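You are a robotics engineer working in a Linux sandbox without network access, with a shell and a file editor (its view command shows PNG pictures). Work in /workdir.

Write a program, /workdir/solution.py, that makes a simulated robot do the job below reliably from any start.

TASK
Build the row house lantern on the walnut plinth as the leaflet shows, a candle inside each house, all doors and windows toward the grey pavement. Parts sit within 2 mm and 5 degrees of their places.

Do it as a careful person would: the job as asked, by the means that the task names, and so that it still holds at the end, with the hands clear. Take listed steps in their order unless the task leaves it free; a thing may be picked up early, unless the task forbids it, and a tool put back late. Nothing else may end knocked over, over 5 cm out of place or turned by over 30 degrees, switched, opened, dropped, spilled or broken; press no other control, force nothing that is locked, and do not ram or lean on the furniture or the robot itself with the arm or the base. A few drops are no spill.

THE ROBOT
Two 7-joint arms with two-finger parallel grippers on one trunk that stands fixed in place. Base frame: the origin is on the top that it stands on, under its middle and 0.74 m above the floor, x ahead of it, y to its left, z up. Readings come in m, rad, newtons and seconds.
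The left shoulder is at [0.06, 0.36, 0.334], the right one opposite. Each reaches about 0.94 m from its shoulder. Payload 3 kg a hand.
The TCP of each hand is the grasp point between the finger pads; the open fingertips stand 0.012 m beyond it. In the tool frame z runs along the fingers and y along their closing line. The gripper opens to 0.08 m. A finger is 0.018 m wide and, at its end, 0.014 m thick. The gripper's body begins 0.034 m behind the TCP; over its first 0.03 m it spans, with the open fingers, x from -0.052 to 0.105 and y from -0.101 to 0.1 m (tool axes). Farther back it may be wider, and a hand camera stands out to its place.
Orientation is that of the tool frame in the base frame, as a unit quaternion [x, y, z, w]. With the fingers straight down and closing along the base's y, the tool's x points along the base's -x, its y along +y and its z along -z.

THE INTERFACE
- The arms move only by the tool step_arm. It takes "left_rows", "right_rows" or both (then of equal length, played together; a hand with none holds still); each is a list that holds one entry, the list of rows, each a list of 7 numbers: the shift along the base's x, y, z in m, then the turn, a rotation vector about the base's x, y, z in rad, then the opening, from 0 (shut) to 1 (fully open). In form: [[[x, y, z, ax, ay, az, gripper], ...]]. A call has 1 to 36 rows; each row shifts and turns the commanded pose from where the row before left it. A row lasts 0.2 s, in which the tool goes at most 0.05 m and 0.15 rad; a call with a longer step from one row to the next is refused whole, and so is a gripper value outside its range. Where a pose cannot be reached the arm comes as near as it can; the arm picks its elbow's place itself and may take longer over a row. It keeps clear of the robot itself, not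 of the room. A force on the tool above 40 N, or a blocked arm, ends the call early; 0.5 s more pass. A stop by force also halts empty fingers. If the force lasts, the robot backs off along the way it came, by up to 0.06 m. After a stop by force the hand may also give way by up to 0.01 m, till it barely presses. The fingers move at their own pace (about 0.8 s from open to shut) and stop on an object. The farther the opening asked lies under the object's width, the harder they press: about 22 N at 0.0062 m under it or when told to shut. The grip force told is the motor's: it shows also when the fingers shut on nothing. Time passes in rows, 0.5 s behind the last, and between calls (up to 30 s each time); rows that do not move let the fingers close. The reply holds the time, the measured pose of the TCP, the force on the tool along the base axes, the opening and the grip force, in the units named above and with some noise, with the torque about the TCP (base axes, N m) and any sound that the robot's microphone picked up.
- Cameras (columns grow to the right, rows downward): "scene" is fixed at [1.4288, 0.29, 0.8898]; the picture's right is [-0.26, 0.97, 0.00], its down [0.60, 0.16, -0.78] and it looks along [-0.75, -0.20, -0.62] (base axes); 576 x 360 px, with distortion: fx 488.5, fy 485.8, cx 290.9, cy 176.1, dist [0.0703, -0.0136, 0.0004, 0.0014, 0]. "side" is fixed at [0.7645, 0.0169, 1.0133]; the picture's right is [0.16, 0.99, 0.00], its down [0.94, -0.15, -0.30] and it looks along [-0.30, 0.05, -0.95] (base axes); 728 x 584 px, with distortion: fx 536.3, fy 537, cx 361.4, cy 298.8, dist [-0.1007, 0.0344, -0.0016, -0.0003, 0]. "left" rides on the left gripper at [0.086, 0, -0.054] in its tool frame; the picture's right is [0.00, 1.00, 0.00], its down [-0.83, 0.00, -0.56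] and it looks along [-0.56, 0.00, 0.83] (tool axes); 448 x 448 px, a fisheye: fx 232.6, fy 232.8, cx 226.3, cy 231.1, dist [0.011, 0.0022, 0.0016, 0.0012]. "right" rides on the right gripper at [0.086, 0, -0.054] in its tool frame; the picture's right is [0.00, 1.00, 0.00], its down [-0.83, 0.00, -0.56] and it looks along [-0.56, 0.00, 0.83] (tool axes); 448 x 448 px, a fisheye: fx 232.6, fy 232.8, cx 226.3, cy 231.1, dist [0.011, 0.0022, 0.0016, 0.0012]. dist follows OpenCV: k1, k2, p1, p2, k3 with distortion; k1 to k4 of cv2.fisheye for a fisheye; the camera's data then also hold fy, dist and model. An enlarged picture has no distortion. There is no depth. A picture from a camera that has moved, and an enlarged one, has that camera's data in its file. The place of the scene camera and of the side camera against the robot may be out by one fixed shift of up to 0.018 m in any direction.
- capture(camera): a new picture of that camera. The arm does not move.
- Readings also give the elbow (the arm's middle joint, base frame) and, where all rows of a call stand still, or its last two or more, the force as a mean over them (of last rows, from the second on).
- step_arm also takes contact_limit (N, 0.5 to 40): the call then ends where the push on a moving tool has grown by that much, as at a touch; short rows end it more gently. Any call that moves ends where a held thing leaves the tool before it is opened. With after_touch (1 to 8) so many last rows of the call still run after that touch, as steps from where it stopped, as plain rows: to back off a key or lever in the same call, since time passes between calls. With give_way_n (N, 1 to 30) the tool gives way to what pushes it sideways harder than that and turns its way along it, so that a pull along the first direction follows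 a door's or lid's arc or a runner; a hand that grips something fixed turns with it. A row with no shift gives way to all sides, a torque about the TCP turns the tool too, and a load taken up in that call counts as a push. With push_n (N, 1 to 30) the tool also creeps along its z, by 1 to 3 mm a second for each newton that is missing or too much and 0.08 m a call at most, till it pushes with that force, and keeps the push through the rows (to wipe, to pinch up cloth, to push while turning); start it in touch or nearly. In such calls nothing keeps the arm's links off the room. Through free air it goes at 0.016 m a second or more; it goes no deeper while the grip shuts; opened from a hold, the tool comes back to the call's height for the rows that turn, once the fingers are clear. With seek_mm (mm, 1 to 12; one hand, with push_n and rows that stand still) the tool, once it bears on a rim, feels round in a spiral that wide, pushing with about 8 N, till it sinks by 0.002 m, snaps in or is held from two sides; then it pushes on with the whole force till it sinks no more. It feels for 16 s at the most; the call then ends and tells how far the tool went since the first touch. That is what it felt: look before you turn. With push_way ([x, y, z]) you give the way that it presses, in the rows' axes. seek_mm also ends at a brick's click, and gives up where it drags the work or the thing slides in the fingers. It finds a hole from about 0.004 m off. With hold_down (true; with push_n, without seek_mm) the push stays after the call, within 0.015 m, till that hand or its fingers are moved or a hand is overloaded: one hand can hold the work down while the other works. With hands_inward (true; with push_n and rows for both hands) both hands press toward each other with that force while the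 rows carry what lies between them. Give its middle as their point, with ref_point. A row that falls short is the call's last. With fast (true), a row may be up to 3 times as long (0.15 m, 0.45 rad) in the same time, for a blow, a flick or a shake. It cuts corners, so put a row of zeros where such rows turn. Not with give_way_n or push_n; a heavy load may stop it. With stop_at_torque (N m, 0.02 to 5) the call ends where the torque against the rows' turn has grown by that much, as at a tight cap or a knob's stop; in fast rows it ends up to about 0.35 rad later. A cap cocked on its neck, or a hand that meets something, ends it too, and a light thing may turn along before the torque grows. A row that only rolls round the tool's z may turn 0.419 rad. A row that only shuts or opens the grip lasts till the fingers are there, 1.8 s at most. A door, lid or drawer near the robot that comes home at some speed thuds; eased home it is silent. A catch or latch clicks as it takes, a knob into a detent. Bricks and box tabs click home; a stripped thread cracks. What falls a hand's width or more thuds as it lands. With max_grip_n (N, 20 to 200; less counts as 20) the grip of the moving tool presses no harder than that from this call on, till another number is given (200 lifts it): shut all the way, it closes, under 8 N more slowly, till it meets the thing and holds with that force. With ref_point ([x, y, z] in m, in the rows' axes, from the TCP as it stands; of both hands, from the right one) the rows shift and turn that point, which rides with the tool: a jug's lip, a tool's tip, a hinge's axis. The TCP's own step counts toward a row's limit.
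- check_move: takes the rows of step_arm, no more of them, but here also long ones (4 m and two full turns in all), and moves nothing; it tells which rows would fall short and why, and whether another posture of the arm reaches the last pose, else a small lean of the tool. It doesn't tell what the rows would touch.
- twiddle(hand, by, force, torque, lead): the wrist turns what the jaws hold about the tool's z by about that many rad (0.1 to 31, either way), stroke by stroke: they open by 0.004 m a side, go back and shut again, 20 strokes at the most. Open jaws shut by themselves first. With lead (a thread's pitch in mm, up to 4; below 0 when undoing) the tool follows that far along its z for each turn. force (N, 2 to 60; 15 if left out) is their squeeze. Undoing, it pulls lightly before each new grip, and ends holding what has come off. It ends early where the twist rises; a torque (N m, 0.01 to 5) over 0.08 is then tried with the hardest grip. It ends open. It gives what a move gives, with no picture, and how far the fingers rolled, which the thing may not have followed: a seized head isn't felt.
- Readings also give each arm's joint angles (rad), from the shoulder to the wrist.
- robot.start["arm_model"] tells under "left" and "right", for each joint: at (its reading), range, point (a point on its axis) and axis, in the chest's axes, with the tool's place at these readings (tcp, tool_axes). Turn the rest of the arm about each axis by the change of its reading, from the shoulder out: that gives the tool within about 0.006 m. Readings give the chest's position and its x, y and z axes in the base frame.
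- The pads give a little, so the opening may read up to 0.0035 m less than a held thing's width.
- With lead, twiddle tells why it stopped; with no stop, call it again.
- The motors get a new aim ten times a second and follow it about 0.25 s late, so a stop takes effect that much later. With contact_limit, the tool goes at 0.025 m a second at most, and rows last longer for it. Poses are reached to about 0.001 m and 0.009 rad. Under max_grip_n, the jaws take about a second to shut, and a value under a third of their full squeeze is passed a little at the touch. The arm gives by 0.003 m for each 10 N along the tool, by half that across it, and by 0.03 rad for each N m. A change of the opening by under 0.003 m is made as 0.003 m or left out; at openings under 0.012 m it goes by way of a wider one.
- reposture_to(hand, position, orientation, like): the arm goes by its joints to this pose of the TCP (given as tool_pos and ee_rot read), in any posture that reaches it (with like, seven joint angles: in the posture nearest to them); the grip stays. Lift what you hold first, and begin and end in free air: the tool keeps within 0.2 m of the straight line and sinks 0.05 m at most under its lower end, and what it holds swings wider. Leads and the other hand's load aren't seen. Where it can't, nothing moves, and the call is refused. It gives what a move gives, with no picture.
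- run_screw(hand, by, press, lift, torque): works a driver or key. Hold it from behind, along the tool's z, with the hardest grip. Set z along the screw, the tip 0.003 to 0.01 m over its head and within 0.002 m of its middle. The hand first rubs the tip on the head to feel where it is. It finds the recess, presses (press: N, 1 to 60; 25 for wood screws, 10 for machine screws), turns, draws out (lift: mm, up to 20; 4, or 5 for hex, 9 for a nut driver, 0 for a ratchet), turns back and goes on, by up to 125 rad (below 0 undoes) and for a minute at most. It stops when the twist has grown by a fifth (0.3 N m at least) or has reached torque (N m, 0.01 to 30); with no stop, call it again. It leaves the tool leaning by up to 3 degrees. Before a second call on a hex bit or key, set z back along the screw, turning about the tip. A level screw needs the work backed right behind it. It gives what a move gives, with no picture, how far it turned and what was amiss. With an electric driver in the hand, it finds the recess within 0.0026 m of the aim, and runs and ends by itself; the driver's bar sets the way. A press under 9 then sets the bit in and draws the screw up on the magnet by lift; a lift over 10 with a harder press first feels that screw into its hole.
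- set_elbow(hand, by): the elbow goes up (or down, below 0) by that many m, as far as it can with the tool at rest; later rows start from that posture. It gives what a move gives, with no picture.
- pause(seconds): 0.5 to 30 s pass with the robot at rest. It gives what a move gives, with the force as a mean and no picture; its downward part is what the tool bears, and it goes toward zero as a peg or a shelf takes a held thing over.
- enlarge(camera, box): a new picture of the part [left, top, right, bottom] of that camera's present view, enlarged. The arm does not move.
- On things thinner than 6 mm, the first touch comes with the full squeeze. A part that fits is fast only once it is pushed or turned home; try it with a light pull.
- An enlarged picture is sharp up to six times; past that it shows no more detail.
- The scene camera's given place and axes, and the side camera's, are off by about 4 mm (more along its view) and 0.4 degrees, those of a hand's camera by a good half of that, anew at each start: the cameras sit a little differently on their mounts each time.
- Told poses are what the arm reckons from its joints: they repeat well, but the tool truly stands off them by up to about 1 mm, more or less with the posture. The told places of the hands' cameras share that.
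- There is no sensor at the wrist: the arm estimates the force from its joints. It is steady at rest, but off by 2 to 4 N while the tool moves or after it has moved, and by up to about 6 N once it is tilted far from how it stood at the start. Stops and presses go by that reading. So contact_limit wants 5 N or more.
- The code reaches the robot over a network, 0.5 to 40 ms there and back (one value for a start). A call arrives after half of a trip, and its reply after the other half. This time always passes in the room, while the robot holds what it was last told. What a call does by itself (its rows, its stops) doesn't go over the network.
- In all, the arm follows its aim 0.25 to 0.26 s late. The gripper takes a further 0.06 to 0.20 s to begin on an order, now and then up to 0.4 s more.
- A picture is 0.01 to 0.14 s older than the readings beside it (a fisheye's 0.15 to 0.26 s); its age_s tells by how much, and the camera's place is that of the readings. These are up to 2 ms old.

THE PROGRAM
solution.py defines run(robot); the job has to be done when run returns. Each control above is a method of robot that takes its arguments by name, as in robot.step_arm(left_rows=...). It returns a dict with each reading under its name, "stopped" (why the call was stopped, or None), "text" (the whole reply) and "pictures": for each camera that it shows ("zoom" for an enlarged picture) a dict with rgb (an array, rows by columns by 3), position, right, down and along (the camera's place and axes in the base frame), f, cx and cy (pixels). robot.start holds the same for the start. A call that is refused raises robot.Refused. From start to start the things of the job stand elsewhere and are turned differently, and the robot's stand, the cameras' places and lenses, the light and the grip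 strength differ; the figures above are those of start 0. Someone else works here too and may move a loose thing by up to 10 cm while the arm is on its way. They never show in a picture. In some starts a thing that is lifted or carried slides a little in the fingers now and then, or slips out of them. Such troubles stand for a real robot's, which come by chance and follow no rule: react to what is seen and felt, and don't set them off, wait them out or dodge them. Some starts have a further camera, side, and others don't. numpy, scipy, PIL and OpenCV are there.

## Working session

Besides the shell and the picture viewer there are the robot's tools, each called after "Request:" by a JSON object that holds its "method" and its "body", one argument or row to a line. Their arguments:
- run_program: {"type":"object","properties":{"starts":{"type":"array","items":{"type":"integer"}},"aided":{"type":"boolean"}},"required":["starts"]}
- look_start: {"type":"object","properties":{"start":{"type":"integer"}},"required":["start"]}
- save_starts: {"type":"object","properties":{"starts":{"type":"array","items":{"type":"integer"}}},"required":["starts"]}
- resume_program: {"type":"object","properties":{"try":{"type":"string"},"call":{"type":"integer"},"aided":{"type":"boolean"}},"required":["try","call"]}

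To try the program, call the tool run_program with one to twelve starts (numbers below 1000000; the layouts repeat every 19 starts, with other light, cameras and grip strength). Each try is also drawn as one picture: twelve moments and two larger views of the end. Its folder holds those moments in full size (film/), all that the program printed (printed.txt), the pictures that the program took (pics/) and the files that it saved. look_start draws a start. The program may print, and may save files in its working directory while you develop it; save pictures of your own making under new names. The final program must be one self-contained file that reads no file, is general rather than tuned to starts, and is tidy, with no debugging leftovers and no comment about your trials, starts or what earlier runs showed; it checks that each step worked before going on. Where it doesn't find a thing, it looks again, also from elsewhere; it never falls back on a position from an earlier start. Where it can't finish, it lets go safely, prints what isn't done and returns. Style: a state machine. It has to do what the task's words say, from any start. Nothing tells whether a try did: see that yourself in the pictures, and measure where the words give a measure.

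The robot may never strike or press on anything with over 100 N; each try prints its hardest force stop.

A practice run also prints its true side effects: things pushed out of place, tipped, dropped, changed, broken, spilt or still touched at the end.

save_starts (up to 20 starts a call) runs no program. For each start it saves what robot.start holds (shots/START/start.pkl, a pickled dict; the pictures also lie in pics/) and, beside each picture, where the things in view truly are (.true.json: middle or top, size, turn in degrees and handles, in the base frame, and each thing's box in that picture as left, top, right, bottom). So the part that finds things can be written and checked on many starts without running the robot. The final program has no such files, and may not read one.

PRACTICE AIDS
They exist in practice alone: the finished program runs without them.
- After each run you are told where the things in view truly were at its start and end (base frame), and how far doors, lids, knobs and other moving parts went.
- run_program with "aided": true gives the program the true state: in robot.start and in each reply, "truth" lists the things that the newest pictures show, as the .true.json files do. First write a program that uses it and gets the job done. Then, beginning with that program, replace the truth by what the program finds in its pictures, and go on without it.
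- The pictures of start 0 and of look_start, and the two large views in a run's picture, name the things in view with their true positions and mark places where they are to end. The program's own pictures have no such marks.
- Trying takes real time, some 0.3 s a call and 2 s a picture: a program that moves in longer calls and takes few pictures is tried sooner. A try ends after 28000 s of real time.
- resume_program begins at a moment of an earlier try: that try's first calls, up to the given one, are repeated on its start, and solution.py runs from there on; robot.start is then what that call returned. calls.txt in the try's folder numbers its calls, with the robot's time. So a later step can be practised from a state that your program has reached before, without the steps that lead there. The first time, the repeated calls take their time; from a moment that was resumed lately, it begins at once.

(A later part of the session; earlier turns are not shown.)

```bash
cd /workdir; cat dev/src/p5_see.py
```

```text
# ---------------------------------------------------------------- pictures

# Each paint as the logs of brightness, red over green and green over blue, in a light
# that makes the table TABLE_COLOUR: three means, then three spreads.
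TABLE_COLOUR = np.array([176.0, 166.0, 136.0])
PAINTS = {
    'table': (5.05, 0.06, 0.19, 0.18, 0.018, 0.024),
    'floor': (4.8, 0.07, 0.13, 0.15, 0.02, 0.025),
    'wood': (4.15, 0.35, 0.28, 0.4, 0.05, 0.05),
    'walnut': (3.95, 0.23, 0.23, 0.3, 0.05, 0.06),
    'white': (5.25, 0.0, 0.07, 0.3, 0.022, 0.033),
    'pale': (5.05, 0.12, 0.23, 0.25, 0.04, 0.05),
    'grey': (4.84, 0.0, 0.08, 0.15, 0.02, 0.03),
    'red': (4.1, 0.78, 0.25, 0.55, 0.18, 0.11),
    'teal': (4.25, -0.4, 0.08, 0.45, 0.14, 0.05),
    'yellow': (4.7, 0.22, 0.68, 0.4, 0.06, 0.16),
    'navy': (4.4, -0.09, -0.16, 0.3, 0.04, 0.06),
    'slate': (4.2, -0.03, 0.04, 0.45, 0.03, 0.04),
    'clay': (4.6, 0.53, 0.33, 0.35, 0.07, 0.06),
    'green': (4.3, -0.3, 0.53, 0.28, 0.08, 0.09),
}
BACKGROUND = ('table', 'wood', 'walnut', 'floor')
CAMERA_SLOPE = 34 * DEG


def sample(image, pixels):
    pixels = np.asarray(pixels, np.float32)
    return cv2.remap(image, pixels.reshape(len(pixels), -1, 2), None, cv2.INTER_LINEAR).reshape(
        pixels.shape[:-1] + image.shape[2:])


def camera_frame(data):
    axes = np.stack([data['right'], data['down'], data['along']], 1)
    return pose(data['position'], Rotation.from_matrix(axes).as_matrix())


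class Picture:
    """An enlarged picture from a hand camera, with the maps that are worked out from it."""

    def __init__(self, camera, data):
        self.camera, self.told, self.rgb = camera, camera_frame(data), data['rgb']
        self.focus, self.middle = data['f'], np.array([data['cx'], data['cy']]) - 0.5
        arm = camera.arm
        self.tool = arm.tool
        self.hand = [Thing(FINGER, arm.tool @ frame) for frame in finger_frames(arm.gap)] + [Thing(PALM, arm.tool)]
        self.load = [arm.load.at(arm.tool @ arm.load.frame)] if arm.load else []
        self.maps = {}

    @property
    def frame(self):
        return self.told @ self.camera.error

    @property
    def eye(self):
        return self.frame[:3, 3]

    def project(self, points):
        """The pixels of points, and their depths."""
        local = carry(inverse(self.frame), points)
        depths = np.maximum(local[..., 2], MM)
        return local[..., :2] * (self.focus / depths)[..., None] + self.middle, depths

    def frames(self, points, border=4):
        pixels = self.project(points)[0]
        return ((pixels > border) & (pixels < np.array(self.rgb.shape[1::-1]) - 1 - border)).all(-1)

    def unhidden(self, points, covers):
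        result, eye = np.ones(len(points), bool), self.eye
        for thing in self.hand + self.load + covers:
            result[result] = ~thing.hides(eye, points[result])
        return result

    def shows(self, points, covers):
        result = self.frames(points)
        result[result] = self.unhidden(points[result], covers)
        return result

    def grain(self, point):
        """The size of a pixel at a point."""
        return self.project(point)[1] / self.focus

    @cached_property
    def balanced(self):
        return cv2.GaussianBlur((self.rgb * self.camera.gains).astype(np.float32), (0, 0), 0.8)

    @cached_property
    def tone(self):
        return np.sqrt(self.balanced + 10)

    @cached_property
    def colours(self):
        red, green, blue = cv2.split(np.log(self.balanced + 8))
        return np.stack([(red + green + blue) / 3, red - green, green - blue])

    def likelihood(self, paint):
        if ('likelihood', paint) not in self.maps:
            mean, spread = np.float32(PAINTS[paint]).reshape(2, 3, 1, 1)
            off = (((self.colours - mean) / spread) ** 2).sum(0)
            self.maps['likelihood', paint] = (1 + off / 10) ** -6.5 / spread.prod()
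        return self.maps['likelihood', paint]

    def painted(self, paint):
        """For each pixel, the odds (0 to 1) that it shows a paint and not the background."""
        if paint not in self.maps:
            own = self.likelihood(paint)
            self.maps[paint] = own / (own + 4 + sum(self.likelihood(other) for other in BACKGROUND if other != paint))
        return self.maps[paint]

    @cached_property
    def thin_edges(self):
        """At each edge pixel, a vector at twice the angle of the edge's normal."""
        across, down = (cv2.Sobel(self.tone, cv2.CV_32F, k, 1 - k) / 8 for k in (1, 0))
        xx, xy, yy = dots(across, across), dots(across, down), dots(down, down)
        angle, strength = np.arctan2(2 * xy, xx - yy), np.hypot(2 * xy, xx - yy)
        grid = np.indices(strength.shape)[::-1].transpose(1, 2, 0)
        step = np.stack([np.cos(angle / 2), np.sin(angle / 2)], -1)
        crest = (strength >= sample(strength, grid + step)) & (strength > sample(strength, grid - step))
        faint = max(0.1 ** 2, 10 * np.median(strength))
        weight = crest * strength / (strength + faint)
        return np.float32(np.stack([weight * np.cos(angle), weight * np.sin(angle)], -1))

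    def edges(self, blur):
        """The thin edges, spread over so many pixels with their height kept."""
        grade = max(0, round(2 * np.log2(blur)))
        if grade not in self.maps:
            blur = 2 ** (grade / 2)
            self.maps[grade] = cv2.GaussianBlur(self.thin_edges, (0, 0), blur) * np.float32(2.5 * blur)
        return self.maps[grade]


class Camera:
    """A hand's camera.  error corrects its told place, gains its colours."""

    def __init__(self, arm):
        data = arm.robot.start['pictures'][arm.name]
        self.arm, self.focus, self.middle = arm, data['f'], np.array([data['cx'], data['cy']])
        self.size = np.array(data['rgb'].shape[1::-1])
        self.mount = inverse(arm.tool) @ camera_frame(data)
        self.error, self.gains, self.calibrated = np.eye(4), None, False

    def viewpoint(self, target, azimuth, slope, distance):
        """The tool's pose that shows a target from an azimuth, at a slope off the vertical."""
        rotation = hand_turn(azimuth, CAMERA_SLOPE - slope)
        camera = pose(rotation=rotation) @ self.mount
        return pose(target - distance * camera[:3, 2] - camera[:3, 3], rotation)

    def enlarge(self, direction, half):
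        """A picture round a direction (angles right and down from the axis), half as wide as that angle."""
        half = np.clip(half * self.focus, self.size[0] / 12, self.size[0] / 3)
        middle = np.clip(self.middle + np.array(direction) * self.focus, half + 30, self.size - half - 30)
        box = [int(corner) for corner in (*(middle - half), *(middle + half))]
        return Picture(self, self.arm.robot.enlarge(camera=self.arm.name, box=box)['pictures']['zoom'])

    def picture_of(self, point, radius):
        local = carry(inverse(self.arm.tool @ self.mount), point)
        return self.enlarge(unit(local[:2]) * np.arctan2(length(local[:2]), local[2]), np.arctan2(radius, length(local)))

    def balance(self, pictures, points):
        """Sets the gains from points of the table's plane, most of which are bare table."""
        colours = np.concatenate([sample(picture.rgb, picture.project(points[picture.shows(points, [])])[0])
                                  for picture in pictures]).astype(float)
        red, _, blue = colours.T
        warm = colours[(red > blue * np.percentile(red / (blue + 1), 15))]
        ranked = warm[np.argsort(warm.sum(1))]
        self.gains = TABLE_COLOUR / np.median(ranked[len(ranked) // 2:], axis=0)


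# ---------------------------------------------------------------- fitting shapes to pictures

@dataclass
class Outline:
    """The edge samples of a thing that a picture shows."""
    points: np.ndarray
    across: np.ndarray
    spans: np.ndarray
    normals: np.ndarray

    @classmethod
    def of(cls, thing, picture, shown, most=None):
        shape, frame = thing.shape, picture.frame
        index = shape.edges_seen(carry(inverse(thing.frame), frame[:3, 3]))
        if most and len(index) > most:
            index = index[np.linspace(0, len(index) - 1, most).astype(int)]
        points = carry(thing.frame, shape.edge_points[index])
        keep = shown(points)
        index, points = index[keep], points[keep]
        across = np.cross(unit(points - frame[:3, 3]), shape.edge_ways[index] @ thing.frame[:3, :3].T)
        return cls(points, unit(across), shape.edge_spans[index] * length(across), across @ frame[:3, :2])

    def response(self, picture, blur, shifts):
        """How well each sample, at each shift, lies on an edge that runs its way: -1 to 1."""
        x, y = unit(self.normals).T
        edges = picture.edges(blur / picture.grain(self.points.mean(0)))
        found = sample(edges, picture.project(self.points + shifts[:, None])[0])
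        return np.clip(found[..., 0] * (x * x - y * y) + found[..., 1] * (2 * x * y), -1, 1)

    def offsets(self, picture, reach):
        """How far each sample lies from the edge near it, and the weight of that finding."""
        pixels, depths = picture.project(self.points)
        normals = unit(self.normals)
        grains = depths / picture.focus * length(self.across @ picture.frame[:3, :2])
        reach = max(1.5, round(reach / grains.mean()))
        steps = np.arange(-reach - 1, reach + 1.1, 0.5)
        lines = pixels[:, None] + steps[:, None] * normals[:, None]
        profile = sum(sample(picture.tone, lines + side * normals[:, None, ::-1] * (-1, 1)) for side in (-2, 0, 2)) / 3
        slope = length(profile[:, 2:] - profile[:, :-2])
        before, middle, after = slope[:, :-2], slope[:, 1:-1], slope[:, 2:]
        merit = ((middle > before) & (middle >= after)) * np.sqrt(middle) * np.exp(-0.85 * (steps[2:-2] / reach) ** 2)
        best = np.arange(len(merit)), merit.argmax(1)
        before, middle, after = before[best], middle[best], after[best]
        found = steps[2:-2][best[1]] + 0.25 * (before - after) / np.minimum(before - 2 * middle + after, -1e-9)
        trust = (merit[best] > 0) * middle ** 2 / (middle ** 2 + 0.15 ** 2)
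        offsets = np.where(trust > 0, found, 0) * grains
        outlying = 1 + (offsets / (0.4 * reach * grains)) ** 2
        return offsets, trust / outlying * self.spans / (2 * MM) / ((0.35 * MM) ** 2 + (0.5 * grains) ** 2)

    def leverage(self, pivot):
        """How a shift and a turn about a pivot move each sample across its edge."""
        return np.hstack([self.across, np.cross(self.points - pivot, self.across)])


def paint_response(thing, picture, shown, shifts, most=80):
    """For each shift, how well the thing's faces show their paints (-1 to 1), or None."""
    index, slants = thing.shape.skin_seen(carry(inverse(thing.frame), picture.eye))
    index, slants = (array[::1 + len(index) // most] for array in (index, slants))
    points = carry(thing.frame, thing.shape.skin[index])
    keep = shown(points)
    points, slants, paints = points[keep], slants[keep], thing.shape.paints[thing.shape.skin_faces[index[keep]]]
    total = np.zeros(len(shifts))
    for paint in set(paints):
        pixels = picture.project(points[paints == paint] + shifts[:, None])[0]
        total += sample(2 * picture.painted(paint) - 1, pixels) @ slants[paints == paint]
    return total / (slants.sum() + 1e-9)


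def sweep(thing, frames, shifts, pictures, covers, blur):
    """The thing at the one of these poses and shifts that fits best."""
    scores = np.zeros((len(frames), len(shifts)))
    for (i, frame), picture in itertools.product(enumerate(frames), pictures):
        def shown(points):
            return picture.unhidden(points, covers)
        outline = Outline.of(thing.at(frame), picture, shown, 140)
        if len(outline.points) > 10:
            scores[i] += outline.response(picture, blur, shifts) @ outline.spans / outline.spans.sum()
            scores[i] += 0.4 * paint_response(thing.at(frame), picture, shown, shifts)
    i, j = np.unravel_index(scores.argmax(), scores.shape)
    return thing.at(shifted(frames[i], shifts[j]))


def slack(shift, rise, tip, spin, axes=np.eye(3)):
    """How firmly a pose is known beforehand, from its spreads along and about axes."""
    spreads = np.array([*np.broadcast_to(shift, 2), rise, *np.broadcast_to(tip, 2), spin])
    both = np.kron(np.eye(2), axes)
    return both @ np.diag(spreads ** -2.0) @ both.T


STANDING = slack(10 * MM, 0.01 * MM, 0.005 * DEG, 10 * DEG)
CLOSE_UP = slack(10 * MM, 0.5 * MM, 0.05 * DEG, 10 * DEG)
TUMBLED = slack(10 * MM, 3 * MM, 6 * DEG, 10 * DEG)


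def refine(thing, pictures, covers, firmness=STANDING, reaches=(1.5, 1.0, 0.7, 0.5)):
    """The thing, moved until its edges lie on those of the pictures."""
    moved = np.zeros(6)
    for reach in reaches:
        matrix, pull = firmness.copy(), -firmness @ moved
        for picture in pictures:
            outline = Outline.of(thing, picture, lambda points: picture.shows(points, covers))
            if len(outline.points) > 5:
                offsets, weights = outline.offsets(picture, reach * MM)
                leverage = outline.leverage(thing.centre)
                matrix += leverage.T * weights @ leverage
                pull += leverage.T * weights @ offsets
        step = np.linalg.solve(matrix, pull)
        moved += step
        thing = thing.at(nudged(thing.frame, step, thing.centre))
    return thing


@dataclass
class Fit:
    """How well pictures bear out a thing.

    seen is the length of its edges in view, edges the share of them that is there, paint the
    share of its faces in the right colour, and evidence a sum that ranks rival readings.
    """
    thing: Thing
    seen: float = 0.0
    edges: float = 0.0
    paint: float = 0.0
    evidence: float = 0.0
    lead: float = np.inf

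    @classmethod
    def of(cls, thing, pictures, covers, blur=0.6 * MM):
        fit, still = cls(thing), np.zeros((1, 3))
        for picture in pictures:
            def shown(points):
                return picture.shows(points, covers)
            outline = Outline.of(thing, picture, shown)
            if len(outline.points) > 5:
                span = outline.spans.sum()
                fit.seen += span
                fit.edges += outline.response(picture, blur, still)[0] @ outline.spans
                fit.paint += span * (1 + paint_response(thing, picture, shown, still)[0]) / 2
        fit.evidence = fit.edges - 0.35 * fit.seen
        fit.edges, fit.paint = fit.edges / (fit.seen + 1e-9), fit.paint / (fit.seen + 1e-9)
        return fit


def calibrate(camera, thing, pictures, covers):
    """Finds the camera's error, and with it the pose of a thing that it shows from several sides."""
    count = 12 + 3 * len(pictures)
    firmness = np.diag(np.full(count, (0.5 * MM) ** -2))
    firmness[:6, :6] = slack(10 * MM, 0.3 * MM, 0.05 * DEG, 10 * DEG)
    firmness[6:12, 6:12] = slack(2.5 * MM, 3.5 * MM, 0.2 * DEG, 0.2 * DEG)
    moved = np.zeros(count)
    for reach in (None, 1.5, 1.0, 0.7, 0.5, 0.5):
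        matrix, pull = firmness.copy(), -firmness @ moved
        for i, picture in enumerate(pictures):
            own = slice(12 + 3 * i, 15 + 3 * i)
            here = thing.at(shifted(thing.frame, moved[own]))
            found = here if reach else settle(here, [picture], covers, 8 * MM)
            outline = Outline.of(found, picture, lambda points: picture.shows(points, covers))
            if len(outline.points) < 20:
                continue
            offsets, weights = outline.offsets(picture, (reach or 1) * MM)
            offsets += dots(outline.across, outline.points - carry(here.frame @ inverse(found.frame), outline.points))
            leverage = np.zeros((len(offsets), count))
            leverage[:, :6], leverage[:, own] = outline.leverage(thing.centre), outline.across
            leverage[:, 6:12] = -outline.leverage(picture.eye) @ np.kron(np.eye(2), picture.frame[:3, :3])
            weights *= 0.3
            matrix += leverage.T * weights @ leverage
            pull += leverage.T * weights @ offsets
        step = np.linalg.solve(matrix, pull)
        moved += step
        thing = thing.at(nudged(thing.frame, step[:6], thing.centre))
        camera.error = camera.error @ pose(step[6:9], turn(step[9:12]))
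    camera.calibrated = True
    return thing


def square(reach, count, first=X, second=Y):
    """Shifts on a grid, count of them to each side of the middle."""
    steps = np.linspace(-reach, reach, 2 * count + 1)
    return (steps[:, None, None] * first + steps[:, None] * second).reshape(-1, 3)


def turned(thing, angles, axis=Z):
    """The thing's pose, turned about its middle by each of the angles."""
    return [nudged(thing.frame, np.append(np.zeros(3), angle * axis), thing.centre) for angle in angles]


def is_round(thing):
    return thing.kind.spun and abs(thing.frame[2, 2]) > 0.9


def settle(thing, pictures, covers, reach, firmness=STANDING):
    """The thing at its best fit within a reach of where it is thought to be."""
    while reach > 1.5 * MM:
        step = reach / 6
        angles = [0] if is_round(thing) else np.arange(-1, 2) * min(2 * step / thing.shape.radius, 8 * DEG)
        thing = sweep(thing, turned(thing, angles), square(reach, 6), pictures, covers, max(0.6 * step, 0.5 * MM))
        reach = 1.3 * step
    return refine(thing, pictures, covers, firmness)


def settle_held(thing, picture):
    """The fit of a held thing, which may have slid or swivelled between the pads."""
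    ahead, closing, along = picture.tool[:3, :3].T
    picture.load = []
    firmness = slack((1 * MM, 1 * MM), 1 * MM, (0.1 * DEG, 3 * DEG), 0.1 * DEG, picture.tool[:3, :3])
    fits = [Fit.of(refine(thing, [picture], [], firmness), [picture], [], 0.3 * MM)]
    for reach, swivel, blur in ((15 * MM, 7 * DEG, 1.2 * MM), (3 * MM, 2 * DEG, 0.5 * MM)):
        frames = turned(thing, np.arange(-4, 5) * swivel, closing)
        thing = sweep(thing, frames, square(reach, 8, ahead, along), [picture], [], blur)
    fits.append(Fit.of(refine(thing, [picture], [], firmness), [picture], [], 0.3 * MM))
    return Fit.of(fits[int(fits[1].edges > fits[0].edges + 0.03)].thing, [picture], [])
```

```bash
cd /workdir; cat dev/src/p6_find.py dev/src/p7_plan.py; cat dev/t_plan.py dev/t_why.py dev/off.py dev/x_log.py dev/x_survey.py dev/t_find.py dev/build.py
```

```text
# ---------------------------------------------------------------- finding things

SURE, LIKELY = 0.5, 0.4


def look_alikes(kind):
    storeys = [GROUND.get(kind.paint), UPPER.get(kind.paint)]
    return storeys if kind in storeys else [kind]


def best_views(pictures, point, radius, covers, count=2):
    """The pictures that show most of a ball round a point."""
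    ball = point + square(0.7 * radius, 2)
    shares = np.array([picture.shows(ball, covers).mean() for picture in pictures])
    return [pictures[i] for i in np.argsort(-shares, kind='stable')[:count] if shares[i] > max(0.2, shares.max() / 2)]


class Scene:
    """All that is known to stand on the table."""

    def __init__(self, fixtures):
        self.fixtures, self.things = fixtures, []

    def all(self, *kinds):
        return [thing for thing in self.things if thing.kind in kinds]

    def others(self, *things):
        return self.fixtures + [thing for thing in self.things if thing not in things]

    def floor(self, points):
        """The height of what a part would stand on at these points."""
        heights = np.zeros(points.shape[:-1])
        for thing in self.all(TRAY, PLINTH):
            inside = (np.abs(carry(inverse(thing.frame), points))[..., :2] < thing.shape.half[:2]).all(-1)
            heights[inside] = (TRAY_FLOOR if thing.kind is TRAY else SLAB) * MM
        return heights

    def resting(self, kind, rotation, spot):
        """A thing of a kind that lies in this turn with its middle over a spot."""
        height = self.floor(spot) * bool(kind.pads) - (kind.shape.vertices @ rotation[2]).min()
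        return Thing(kind.shape, pose([*(spot - rotation @ kind.shape.centre)[:2], height], rotation), kind)

    def spots(self, kind, pictures, covers, middle, reach):
        """The free spots near a middle where the pictures show a blob of a kind's paint, the likeliest first."""
        step = max(4 * MM, kind.shape.radius / 12)
        count = int(reach / step)
        grid = square(count * step, count) + (*middle[:2], 4 * MM + kind.shape.half[2] * (0.5 if kind is LEAFLET else 1.2))
        votes, views = np.zeros((2, len(grid)), np.float32)
        for picture in pictures:
            shown = picture.shows(grid, covers)
            if shown.any():
                votes[shown] += sample(picture.painted(kind.paint), picture.project(grid[shown])[0])
                views[shown] += 1
        share = (votes / np.maximum(views, 1)).reshape(2 * count + 1, -1)
        near, far = (cv2.GaussianBlur(share, (0, 0), k * kind.shape.half[:2].max() / step) for k in (0.55, 1.4))
        heat = near - 0.9 * far
        peaks = np.flatnonzero((heat == cv2.dilate(heat, np.ones((5, 5)))) & (heat > 0.04))
        solids = [thing for thing in covers if thing.kind not in (TRAY, PLINTH)]
        return [spot for spot in grid[peaks[np.argsort(-heat.flat[peaks])]] if clearance(solids, spot[None]) > 6 * MM]

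    def seek(self, kind, rest, spot, pictures, covers):
        """The best fit near a spot for a kind of thing in one of its rests, turned any way."""
        size, upright = kind.shape.radius, rest is kind.rests[0]
        steps = 1 if kind.spun and abs(rest[2, 2]) > 0.9 else 40 if size > 0.1 else 36 if upright else 24
        angles = np.arange(steps) * 2 * np.pi / steps
        reach = max(0.6 * size, 16 * MM)
        shifts = square(reach, 7)
        shifts[:, 2] = (self.floor(spot + shifts) - self.floor(spot)) * bool(kind.pads)
        frames = [self.resting(kind, turn(angle * Z) @ rest, spot).frame for angle in angles]
        thing = sweep(Thing(kind.shape, frames[0], kind), frames, shifts, pictures, covers, reach / 11)
        return self.readings([kind], [0], thing, pictures, covers, reach / 4)[0]

    def readings(self, kinds, angles, thing, pictures, covers, reach=5 * MM):
        """The fits of a thing when read as each kind and turned by each angle, the best first."""
        fits = []
        for kind, angle in itertools.product(kinds, angles):
            rival = self.resting(kind, thing.frame[:3, :3] @ turn(angle * Z), thing.centre)
            firmness = STANDING if kind is LEAFLET or lean(rival.frame) < 2 * DEG else TUMBLED
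            fits.append(Fit.of(settle(rival, pictures, covers, reach, firmness), pictures, covers))
        return sorted(fits, key=lambda fit: -fit.evidence)

    def examine(self, kind, rests, spot, pictures, covers):
        """The best fit near a spot among a kind's rests, its look-alikes and its four sides."""
        fit = max((self.seek(kind, rest, spot, pictures, covers) for rest in rests), key=lambda fit: fit.evidence)
        if kind.spun or kind is LEAFLET or fit.edges < 0.6 * LIKELY:
            return fit
        angles = np.arange(2 if kind is TRAY else 4) * np.pi / 2
        best, second, *_ = self.readings(look_alikes(kind), angles, fit.thing, pictures, covers)
        best.lead = best.evidence - second.evidence
        return best

    def search(self, kind, rests, pictures, middle, reach, wanted):
        """Adds up to so many things that look like a kind and are not yet known."""
        spots, doubtful = self.spots(kind, pictures, self.others(), middle, reach)[:wanted + 7], []
        wanted += len(self.things)
        for spot in spots:
            views = best_views(pictures, spot, kind.shape.radius, self.others(), 2 if kind.pads else 3)
            if views and len(self.things) < wanted:
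                fit = self.examine(kind, rests, spot, views, self.others())
                self.admit(fit) if fit.edges > SURE else doubtful.append(fit)
        for fit in sorted(doubtful, key=lambda fit: -fit.edges):
            if len(self.things) < wanted and fit.edges > LIKELY:
                self.admit(fit)

    def admit(self, fit):
        """Takes a fit for a thing if it is well seen and stands clear of the known ones."""
        thing = fit.thing
        if fit.seen > 3 * thing.shape.radius and fit.paint > (0.3 if thing.kind.pads else 0.1):
            if clearance(self.things, carry(thing.frame, thing.shape.hull[::3])) > -3.5 * MM:
                self.things.append(thing)

    def free_spots(self, part, near, count=4):
        """Level spots between the trays and the plinth where a part has most room, close to a point."""
        corners = np.concatenate([carry(thing.frame, thing.shape.vertices) for thing in self.all(TRAY, PLINTH)])
        outline = cv2.convexHull(np.float32(corners[:, :2]))
        grid = square(0.4, 20) + near * (1, 1, 0)
        grid = grid[[cv2.pointPolygonTest(outline, point[:2].tolist(), True) > 30 * MM for point in grid]]
        heights = self.floor(grid[:, None] + square(part.shape.radius + 10 * MM, 2))
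        grid = grid[(np.ptp(heights, axis=1) == 0) & (heights[:, 0] < SLAB * MM)]
        room = np.min([thing.distance(grid + 15 * MM * Z, 0.12) for thing in self.others(part) if thing.kind is not TRAY], 0)
        spots = []
        for i in np.argsort(0.2 * length(grid - near) - room):
            if room[i] > part.shape.radius + 15 * MM and all(length(grid[i] - spot) > 0.09 for spot in spots):
                spots.append(grid[i])
        return spots[:count]
# ---------------------------------------------------------------- planning grips

MAX_LEAN = 62 * DEG
MARGINS = ((6 * MM, 0.0), (3.5 * MM, 1.0), (2 * MM, 3.0))


@dataclass(eq=False)
class Grip:
    """How the fingers hold a part: the tool's pose in the part's frame."""
    kind: Kind
    frame: np.ndarray
    width: float
    cost: float = 0.0

    @property
    def load(self):
        return Thing(self.kind.shape, inverse(self.frame), self.kind)


def grips(kind):
    for rank, (axis, shift, height) in enumerate(kind.pads):
        centre = np.array([shift, 0, height] if axis else [0, shift, height]) * MM
        for azimuth in (0,) if kind.spun else (0, 180) if axis else (90, -90):
            for tilt in range(-180, 180, 10):
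                rotation = hand_turn(azimuth * DEG, tilt * DEG)
                yield Grip(kind, pose(centre - PAD_CENTRE * rotation[:, 2], rotation), kind.widths[axis], 0.6 * rank)


def spins(kind, frame):
    """The poses in which a part is just as it is in this one."""
    if not kind.spun:
        return [frame]
    first = np.arctan2(frame[2, 1], frame[2, 0]) if lean(frame) > 10 * DEG else -heading(frame)
    return [frame @ pose(rotation=turn((first + angle * DEG) * Z)) for angle in range(0, 360, 12)]


@dataclass(eq=False)
class Stance:
    """The hand on a part at one end of a transfer."""
    planner: 'Planner'
    grip: Grip
    frame: np.ndarray
    cost: float

    @property
    def tool(self):
        return self.frame @ self.grip.frame

    @cached_property
    def opening(self):
        """The widest gap for which the fingers have room, with the cost of its tightness; or None."""
        things = self.planner.things + [Thing(self.grip.kind.shape, self.frame)]
        for margin, cost in MARGINS:
            gap = self.grip.width + 2 * margin
            if sweeps_clear(things, [self.tool], hand_points(gap), 0.45 * margin):
                return gap, cost
        return None

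    @property
    def gap(self):
        return self.opening[0]

    @cached_property
    def way(self):
        planner = self.planner
        return planner.arm.route(planner.joints, planner.tool, self.tool, planner.things, self.gap, planner.arm.load)

    @cached_property
    def is_allowed(self):
        return self.planner.supposed or self.planner.arm.can_drive(self.way[0])


def cheapest(options):
    """Those of the options (tuples of stances) that the hand has room for and the arm a way to, by cost."""
    queue = [(sum(stance.cost for stance in option), i, False) for i, option in enumerate(options)]
    heapq.heapify(queue)
    while queue:
        cost, i, measured = heapq.heappop(queue)
        if not measured and all(stance.opening for stance in options[i]):
            heapq.heappush(queue, (cost + sum(stance.opening[1] for stance in options[i]), i, True))
        elif measured and all(stance.way for stance in options[i]):
            yield options[i]


class Planner:
    """Finds grips for one arm among things.

    Given a posture, it supposes the arm to be in it.  With some whim, it tries other grips than the best.
    """

    def __init__(self, arm, things, posture=None, whim=0):
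        self.arm, self.things, self.supposed, self.whim = arm, things + [TABLE], posture is not None, whim
        self.joints, self.tool = (posture, arm.chain(posture)[0]) if self.supposed else (arm.joints, arm.tool)

    def stances(self, grip, frames):
        for frame in frames:
            tool = frame @ grip.frame
            tilt, roll = np.pi - lean(tool), abs(tool[2, 1])
            if tilt < MAX_LEAN and roll < 0.5 and self.arm.reaches(tool):
                twist = abs(wrapped(hand_azimuth(tool) - self.arm.bearing(tool[:3, 3])))
                yield Stance(self, grip, frame, grip.cost / 2 + tilt / (20 * DEG) + 10 * roll + 0.2 * twist)

    def transfer(self, part, goals, useful):
        """The best stances for taking up a part and putting it at a useful one of the goals, or None."""
        starts, options, dice = spins(part.kind, part.frame), [], np.random.default_rng(self.whim)
        for grip in grips(part.kind):
            grip.cost += min(self.whim, 3) * dice.random()
            picks = list(self.stances(grip, starts))
            options += itertools.product(picks, self.stances(grip, goals) if picks else ())
        for pick, put in itertools.islice((pair for pair in cheapest(options) if useful(pair[1].frame)), 60):
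            onward = self.arm.route(pick.way[1], pick.tool, put.tool, self.things, put.gap, pick.grip.load)
            if onward and pick.is_allowed and put.is_allowed:
                return pick, put
        return None

    def delivery(self, grip, goals, useful):
        """The best stance for putting the part that is held at a useful one of the goals, or None."""
        options = [(put,) for put in self.stances(grip, goals)]
        return next((put for put, in cheapest(options) if useful(put.frame) and put.is_allowed), None)


def anywhere(frame):
    return True


# ---------------------------------------------------------------- the leaflet's steps

@dataclass(eq=False)
class Step:
    """One part's place in the plinth's frame, its panel on the leaflet and the step just under it."""
    panel: int
    kind: Kind
    place: np.ndarray
    under: 'Step' = None

    @property
    def support(self):
        """The step that this one mates with; None for the plinth."""
        return self.under if self.under and self.under.kind is not CANDLE else None


def leaflet_steps():
    steps, tops = [], {}

    def add(panel, kind, house, x=0, y=0, z=0):
        place = pose(np.array([(house - 1) * PITCH + x, ROW + y, SLAB + z]) * MM)
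        tops[house] = Step(panel, kind, place, tops.get(house))
        steps.append(tops[house])

    eaves = GROUND_HEIGHT + UPPER_HEIGHT
    for house in range(3):
        add(2, CANDLE, house, z=DISC)
    for panel, kinds, height in ((3, GROUND, 0), (4, UPPER, GROUND_HEIGHT)):
        for house, paint in enumerate(COLOURS):
            add(panel, kinds[paint], house, z=height)
    add(5, UPPER['teal'], 1, z=eaves)
    add(6, GABLE, 0, z=eaves)
    add(6, MANSARD, 2, z=eaves)
    add(6, FLAT, 1, z=eaves + UPPER_HEIGHT)
    add(7, CHIMNEY, 2, *MANSARD_PEG + eaves * Z)
    add(7, CHIMNEY, 1, *FLAT_PEG + (eaves + UPPER_HEIGHT) * Z)
    return steps + [Step(8, TREE, pose(np.array(where) * MM)) for where in TREE_PEGS]
from off import *
K={k.name:k for k in list(KINDS.values())+[TRAY,LEAFLET,PLINTH]}
def show(s): 
    g=s.grip.frame; return 'tilt%.0f m%.1f'%((np.pi-lean(s.tool))/DEG*np.sign(s.tool[2,0]+1e-9),(s.gap-s.grip.width)*500)
for st in map(int,sys.argv[1:]):
    class R: start=start(st)
    L,Rr=Arm(R,'left'),Arm(R,'right'); S=Scene([MAST,L.pedestal,Rr.pedestal])
    S.things=[Thing(K[n].shape,f,K[n]) for n,f in pickle.load(open('scene_10.pkl','rb')) if n in('tray','leaflet')]
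    seen=[]
    for t in truth(st):
        if t['name'] in KINDS and all(length(np.array(t['centre'])-c)>.01 for c in seen): seen.append(np.array(t['centre'])); S.things.append(from_truth(t))
    P=S.all(PLINTH)[0]; P.frame[2,3]=0; out=[]; t0=time.time()
    for step in leaflet_steps():
        goal=P.frame@step.place; c=[t for t in S.all(step.kind) if not hasattr(t,'done')]
        if not c: 
            c=[S.resting(step.kind,np.eye(3),S.free_spots(Thing(step.kind.shape,pose(),step.kind),P.centre)[0])]; S.things+=c
            if step.kind is not TREE: out.append('(fake %s)'%step.kind.name)
        part=c[0]; goals=spins(step.kind,goal); t1=time.time()
        def attempt(part,goals):
            for A in (L,Rr):
                for sw in (0,50,90,-50):
                    r=Planner(A,S.others(part),A.easy_posture(np.clip(A.bearing(part.centre),-60*DEG,60*DEG),sw*DEG*(1 if A is L else -1))).transfer(part,goals,anywhere)
                    if r: return A.name[0],sw,r
        r=attempt(part,goals); tag=''
        if r is None:
            r=attempt(part,[S.resting(part.kind,turn(a*DEG*Z),s).frame for s in S.free_spots(part,P.centre) for a in range(0,360,45)]); tag='STAGE'
        if r is None: out.append('NONE %s %s;'%(step.kind.name,part.centre[:2].round(2)))
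        elif tag or r[:2]!=('l',0) or time.time()-t1>4: out.append('%s %s %s%d r%.0f %s>%s %.0fs;'%(tag,step.kind.name[:9],r[0],r[1],r[2][0].grip.cost/.6,show(r[2][0]),show(r[2][1]),time.time()-t1))
        part.frame=goal; part.done=1
    print(st,round(heading(P.frame)/DEG),'%.0fs'%(time.time()-t0),' '.join(out),flush=True)
from off import *
K={k.name:k for k in list(KINDS.values())+[TRAY,LEAFLET,PLINTH]}
st=int(sys.argv[1]); kind=MANSARD
class R: start=start(st)
L,Rr=Arm(R,'left'),Arm(R,'right'); S=Scene([MAST,L.pedestal,Rr.pedestal])
S.things=[Thing(K[n].shape,f,K[n]) for n,f in pickle.load(open('scene_10.pkl','rb')) if n in('tray','leaflet')]
part=[from_truth(t) for t in truth(st) if 'mansard' in t['name']][0]; print(part.frame[:3,3],heading(part.frame)/DEG, carry(inverse(S.all(TRAY)[1].frame),part.centre), [t.centre for t in S.things])
names={id(MAST):'mast',id(L.pedestal):'Lp',id(Rr.pedestal):'Rp',id(TABLE):'table'}
nm=lambda t:names.get(id(t)) or t.kind.name[:7]
for A,a,sw in((L,-60,90),(L,-60,130),(Rr,60,0)):
  pl=Planner(A,S.others(part),A.easy_posture(a*DEG,sw*DEG))
  for g in grips(kind):
    if abs(g.cost-1.2)>.01 and abs(g.cost-4.2)>.01: continue
    for s in pl.stances(g,[part.frame]):
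        hp=carry(s.tool,hand_points(g.width+7*MM)); bad=['%s%.0f'%(nm(t),clearance([t],hp)*1e3) for t in pl.things if clearance([t],hp)<1.6*MM]
        over=shifted(s.tool,.15*Z); ps=None
        for k in(0,1):
            w=wrapped(hand_azimuth(over)-hand_azimuth(pl.tool)); w-=k*2*np.pi*np.sign(w)
            ps=ps or A.follow(pl.joints,glide(pl.tool,over,w,A.base)+glide(over,s.tool))
        lk=''
        if ps: c,r=A.links(ps[-1]); lk=['%s:%d:%.0f'%(nm(t),np.argmin(t.distance(c,r+.02)-r),clearance([t],c,r)*1e3) for t in pl.things if t is not A.pedestal and clearance([t],c,r)<LINK_ROOM]
        if ps and all(int(b.lstrip('abcdefghijklmnopqrstuvwxyzRL '))>-6 for b in bad): print(A.name[0],sw,'%.1f'%g.cost,'az%.0f tilt%.0f'%(hand_azimuth(s.tool)/DEG,(np.pi-lean(s.tool))/DEG*np.sign(s.tool[2,0]+1e-9)),bad,lk,bool(s.opening and s.way))
"""offline: rebuild Picture objects from a log.pkl"""
from util import *
import sys,time
_loadsample=None
for f in sorted(glob.glob('/workdir/dev/src/p[0-7]*.py')): exec(compile(open(f).read(),f,'exec'))
KINDS={'walnut plinth':PLINTH,'battery candle':CANDLE,'chimney pot':CHIMNEY,'gable roof piece':GABLE,'flat roof piece':FLAT,'mansard roof piece':MANSARD,'model tree':TREE}
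for c in COLOURS: KINDS[c+' ground floor piece']=GROUND[c]; KINDS[c+' upper floor piece']=UPPER[c]
def from_truth(t):
    k=KINDS[t['name']]; c=np.array(t['centre']); yaw=t['yaw']*DEG
    z=0.005 if c[2]-k.shape.half[2]>0.0025 else 0
    return Thing(k.shape,pose((c[0],c[1],z),turn(Z*yaw)),k)
def load(path):
    d=pickle.load(open(path,'rb'))
    class R: start=d['start']
    arm=Arm(R,'left'); cam=Camera(arm); pics={}
    for z in d['log']:
        arm.tool,arm.gap=z['tool'],z['gap']; pics.setdefault(z['tag'],[]).append(Picture(cam,z))
    pts=square(0.3,30)+(0.42,0.05,0); cam.balance(pics['wide'],pts)
    return cam,pics,d['truth']
def draw(pic,things,z=1,covers=None):
    im=cv2.resize(np.clip(pic.balanced,0,255).astype(np.uint8),None,fx=z,fy=z)
    for t in things:
        o=Outline.of(t,pic,(lambda p:pic.frames(p)) if t in pic.hand else (lambda p:pic.shows(p,[c for c in (things if covers is None else covers) if c is not t and c not in pic.hand])))
        for u in (pic.project(o.points)[0]+.5)*z-.5: cv2.circle(im,tuple(int(round(v*8)) for v in u),5,(0,255,255),-1,cv2.LINE_AA,3)
    return im[::-1,::-1]
LOGS=sorted(glob.glob('/workdir/runs/00[89]*/log.pkl'))
import pickle as _pk, time as _time, traceback as _tb
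class _Log:
    def __init__(s,robot): s.r=robot; s.start=robot.start; s.Refused=robot.Refused; s.log=[]; s.n=0
    def __getattr__(s,name):
        f=getattr(s.r,name)
        def call(**kw):
            s.n+=1; t=_time.time()
            try: rep=f(**kw)
            except s.Refused as e: s.log.append((name,kw,str(e),0)); raise
            c=dict(rep); c['pictures']={k:{a:b for a,b in v.items() if a!='rgb'} for k,v in rep.get('pictures',{}).items()}
            s.log.append((name,kw,c,_time.time()-t)); return rep
        return call
_run=run
def run(robot):
    global _ROBOT
    _ROBOT=p=_Log(robot)
    try: _run(p)
    finally: _pk.dump(dict(start=robot.start,log=p.log),open('calls.pkl','wb'))
import pickle,time
class Cam:
    def __init__(s,arm):
        s.arm=arm; d=arm.robot.start['pictures'][arm.name]; s.d=d
        s.mount=inverse(arm.tool)@pose(d['position'],np.stack([d['right'],d['down'],d['along']],1)); s.log=[]
    def view(s,target,az,slope,dist):
        R=hand_turn(az,34*DEG-slope); e=pose(rotation=R)@s.mount
        return pose(target-dist*e[:3,2]-e[:3,3],R)
    def shot(s,du,dv,half,tag):
        c=(s.d['cx']+du,s.d['cy']+dv)
        z=s.arm.robot.enlarge(camera=s.arm.name,box=[int(c[0]-half),int(c[1]-half),int(c[0]+half),int(c[1]+half)])['pictures']['zoom']
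        s.log.append(dict(z,tool=s.arm.tool,gap=s.arm.gap,tag=tag))
def run(robot):
    L,R=Arm(robot,'left'),Arm(robot,'right'); C=Cam(L)
    t0=time.time()
    R.rise(0.42); R.stand(-110*DEG); L.rise(0.42)
    things=[UNSEEN,MAST,R.pedestal,L.pedestal]
    def go(target,azs,slope,dist):
        for az in azs:
            v=C.view(target,az,slope,dist); r=L.route(L.joints,L.tool,v,things,0.08)
            if r:
                L.drive(r[0]); e=(L.tool[:3,3]-v[:3,3])*1e3; L.settle(); e2=(L.tool[:3,3]-v[:3,3])*1e3
                return True
        print('no view')
    for a in np.array([2,-24,-50,-76])*DEG:
        tg=L.base+0.48*np.array([np.cos(a),np.sin(a),0])
        if go(tg,a+np.array([0,-30,30,-60,60,90,120])*DEG,22*DEG,0.5):
            C.shot(0,0,148,'wide'); [C.shot(u,v,68,'tile') for u in(-58,58) for v in(-86,32)]
    P=[t for t in robot.start['truth'] if 'plinth' in t['name']][0]; tg=np.array(P['centre'])
    things[0]=fixture([block((-1500,1500),(-1500,1500),(-200,100))])
    for az,sl,d in((-50,40,0.3),(40,10,0.22),(130,30,0.3),(-140,30,0.2)):
        if go(tg,[az*DEG],sl*DEG,d): C.shot(0,-10,110,'plinth')
    pickle.dump(dict(log=C.log,truth=robot.start['truth'],start={k:v for k,v in robot.start.items() if k!='text'}),open('log.pkl','wb'))
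    print('done',time.time()-t0)
from off import *
def scene0(cam): return Scene([MAST,cam.arm.pedestal,column(PEDESTAL,0.06,-0.36)])
MID=np.array([0.42,0.05,0])
def big(cam,pics):
    S=scene0(cam)
    for k,n in((PLINTH,1),(LEAFLET,1),(TRAY,2)):
        S.search(k,k.rests,pics['wide'],MID,0.5,n)
        if k is PLINTH:
            P=S.things[0]; P.frame=calibrate(cam,P,pics['plinth']+[p for p in pics['tile']+pics['wide'] if p.shows(carry(P.frame,PLINTH.shape.hull[::20]),S.fixtures).mean()>.6]).frame
    return S
ORDER=[(GROUND['teal'],3),(GROUND['yellow'],2),(GROUND['red'],2),(FLAT,1),(GABLE,1),(MANSARD,1),(TREE,2),(CANDLE,3),(CHIMNEY,2)]
if __name__=='__main__':
  for path in [LOGS[int(i)] for i in sys.argv[1:]]:
    cam,pics,tr=load(path); t0=time.time(); S=big(cam,pics); T=[from_truth(t) for t in tr]; t1=time.time()
    for rests in (slice(0,1),slice(1,None)):
        for k,n in ORDER:
            n-=len(S.all(*look_alikes(k)))
            if n: S.search(k,k.rests[rests],pics['tile'],MID,.5,n)
    line=''
    for f in S.things:
        t=min(T,key=lambda t:length(t.centre-f.centre)); d=length(t.centre-f.centre)*1e3; dy=wrapped(heading(t.frame)-heading(f.frame))/DEG*(not f.kind.spun)
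        if f.kind not in(TRAY,LEAFLET,TREE) and (d>2.5 or abs(dy)>3 or t.kind is not f.kind or lean(f.frame)>.1): line+=' | %s%s d%.1f y%.0f lean%.0f'%(f.kind.name,'' if t.kind is f.kind else ' WRONG',d,dy,lean(f.frame)/DEG)
    print(path[14:26],len(S.things),'of 21, big %.0fs parts %.0fs'%(t1-t0,time.time()-t1),line)
    pickle.dump([(t.kind.name,t.frame) for t in S.things],open('/workdir/dev/scene_%s.pkl'%path.split('/')[3][9:],'wb'))
import sys,glob
parts=sys.argv[1:] or sorted(glob.glob('/workdir/dev/src/p*.py'))
open('/workdir/solution.py','w').write('\n\n\n'.join(open(p).read().strip('\n') for p in parts)+'\n')
```

View /workdir/start0/pics/000_scene.png

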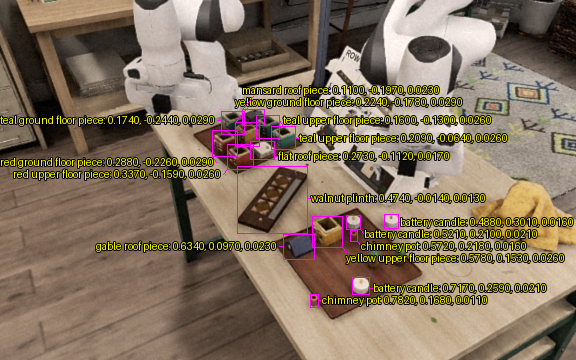

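View /workdir/start0/pics/000_side.png

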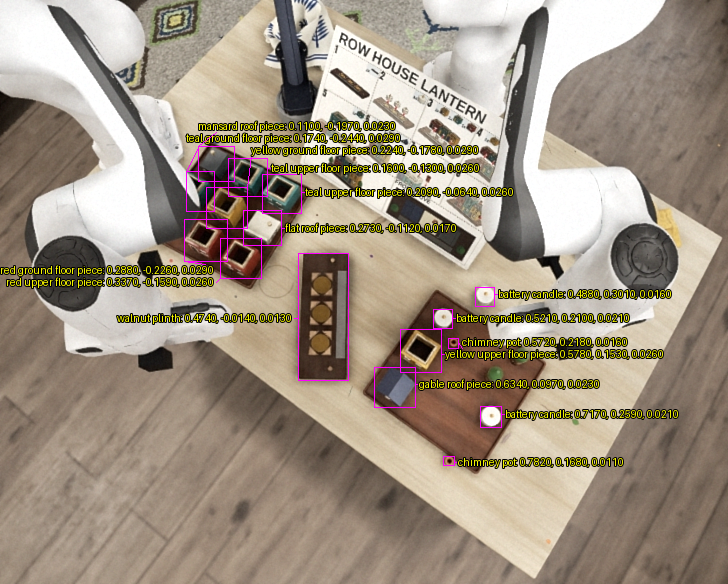

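```bash
cd /workdir; cat dev/util.py; cat dev/mont2.py; ls runs; cat runs/012*/printed.txt | head -30
```

```text
import json,glob,pickle,numpy as np,cv2
np.set_printoptions(precision=4,suppress=True,linewidth=200)
def truth(s):
    th={}
    for f in sorted(glob.glob(f'/workdir/shots/{s}/pics/*.true.json')):
        for t in json.load(open(f))['things']:
            th[(t['name'],tuple(t['centre']))]=t
    return list(th.values())
def start(s): return pickle.load(open(f'/workdir/shots/{s}/start.pkl','rb'))
def loadpic(path):
    path=path.replace('.png','').replace('.json','')
    d=json.load(open(path+'.json'))
    for k in ('position','right','down','along','dist'):
        if k in d: d[k]=np.array(d[k],float)
    d['rgb']=cv2.imread(path+'.png')[:,:,::-1].copy()
    return d
def project(p,P):
    P=np.asarray(P,float)-p['position']
    x,y,z=P@p['right'],P@p['down'],P@p['along']
    fy=p.get('fy',p['f']); m=p.get('model')
    if m=='fisheye':
        r=np.hypot(x,y)+1e-12; t=np.arctan2(r,z); k=p['dist']; t2=t*t
        td=t*(1+t2*(k[0]+t2*(k[1]+t2*(k[2]+t2*k[3])))); a,b=x/r*td,y/r*td
    else:
        a,b=x/z,y/z
        if m=='radial':
            k1,k2,p1,p2,k3=p['dist']; r2=a*a+b*b; g=1+r2*(k1+r2*(k2+r2*k3))
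            a,b=a*g+2*p1*a*b+p2*(r2+2*a*a),b*g+p1*(r2+2*b*b)+2*p2*a*b
    return np.stack([p['cx']+p['f']*a,p['cy']+fy*b],-1)
def ortho(p,x0,x1,y0,y1,z,res):
    xs=np.arange(x1,x0,-res); ys=np.arange(y1,y0,-res)
    X,Y=np.meshgrid(xs,ys,indexing='ij')
    uv=project(p,np.stack([X,Y,X*0+z],-1)).astype(np.float32)
    return cv2.remap(p['rgb'],uv[...,0],uv[...,1],cv2.INTER_LINEAR)
def save(n,im): cv2.imwrite(n,np.ascontiguousarray(im[:,:,::-1]))
def grid(ims,n):
    h=max(i.shape[0] for i in ims); w=max(i.shape[1] for i in ims)
    ims=[np.pad(i,((0,h-i.shape[0]),(0,w-i.shape[1]),(0,0))) for i in ims]
    while len(ims)%n: ims.append(ims[0]*0)
    return np.vstack([np.hstack(ims[i:i+n]) for i in range(0,len(ims),n)])
from scipy.optimize import least_squares
def hit(p,uv,z):
    f=lambda xy: project(p,[xy[0],xy[1],z])-uv
    d=p['along']; x0=p['position']+d*(z-p['position'][2])/d[2]
    return np.r_[least_squares(f,x0[:2]).x,z]
from util import *
import sys
d=pickle.load(open(glob.glob(f'/workdir/runs/{sys.argv[1]}*/log.pkl')[0],'rb'))
L=d['log']; L=eval('L['+sys.argv[2]+']') if len(sys.argv)>2 else L
save('/tmp/a.png',grid([p['rgb'][::-1,::-1] for p in L],int(sys.argv[3]) if len(sys.argv)>3 else 4))
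002_start1
003_start0
004_start0
005_start0
006_start0
007_start0
008_start15
009_start10
009_start13
009_start24
009_start3
009_start8
010_start3
011_start3
012_start3
[-1.87  0.35 -0.06  1.5   0.02  1.29 -0.01] [-0.17 -0.99  0.37]
0 [ 1.02  0.35  0.03  1.5  -0.01  1.3   0.01] [1.05 0.35 0.   1.5  0.   1.29 0.  ] [ 0.39 -0.22  0.37]
True
    [ 1.12  0.03  0.27  2.41 -0.01  0.7  -0.95] [ 1.17  0.02  0.22  2.42 -0.01  0.7  -0.95] [-1.1 -1.1 -0.6]
45 [ 0.46  0.44  0.74  1.49 -0.3   1.32  0.18] [ 0.45  0.45  0.76  1.49 -0.31  1.33  0.18] [ 0.39 -0.22  0.37]
True
    [ 0.41  0.05  0.97  2.42 -0.06  0.7  -0.92] [ 0.35  0.05  1.03  2.42 -0.06  0.7  -0.91] [-0.4 -0.2 -0.3]
80 [ 0.22  0.62  1.13  1.47 -0.56  1.41  0.31] [ 0.2   0.64  1.16  1.47 -0.59  1.42  0.33] [ 0.39 -0.22  0.37]
True
    [-0.12  0.58  1.52  2.37 -0.76  0.91 -0.42] [-0.13  0.57  1.53  2.37 -0.76  0.9  -0.42] [-1.   0.1 -0.2]
-45 [ 1.6   0.43 -0.69  1.49  0.28  1.32 -0.17] [ 1.65  0.45 -0.76  1.49  0.31  1.33 -0.18] [ 0.39 -0.22  0.37]
True
    [ 1.85  0.03 -0.46  2.42  0.01  0.69 -0.96] [ 1.92  0.03 -0.54  2.42  0.02  0.7  -0.97] [0.4 0.1 0.1]
0 [ 1.03  0.35  0.02  1.5  -0.01  1.29  0.01] [1.05 0.35 0.   1.5  0.   1.29 0.  ] [ 0.39 -0.22  0.37]
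True
    [ 1.13  0.03  0.26  2.42 -0.02  0.7  -0.94] [ 1.18  0.02  0.21  2.42 -0.01  0.7  -0.95] [-0.4 -0.1 -0.2]
```

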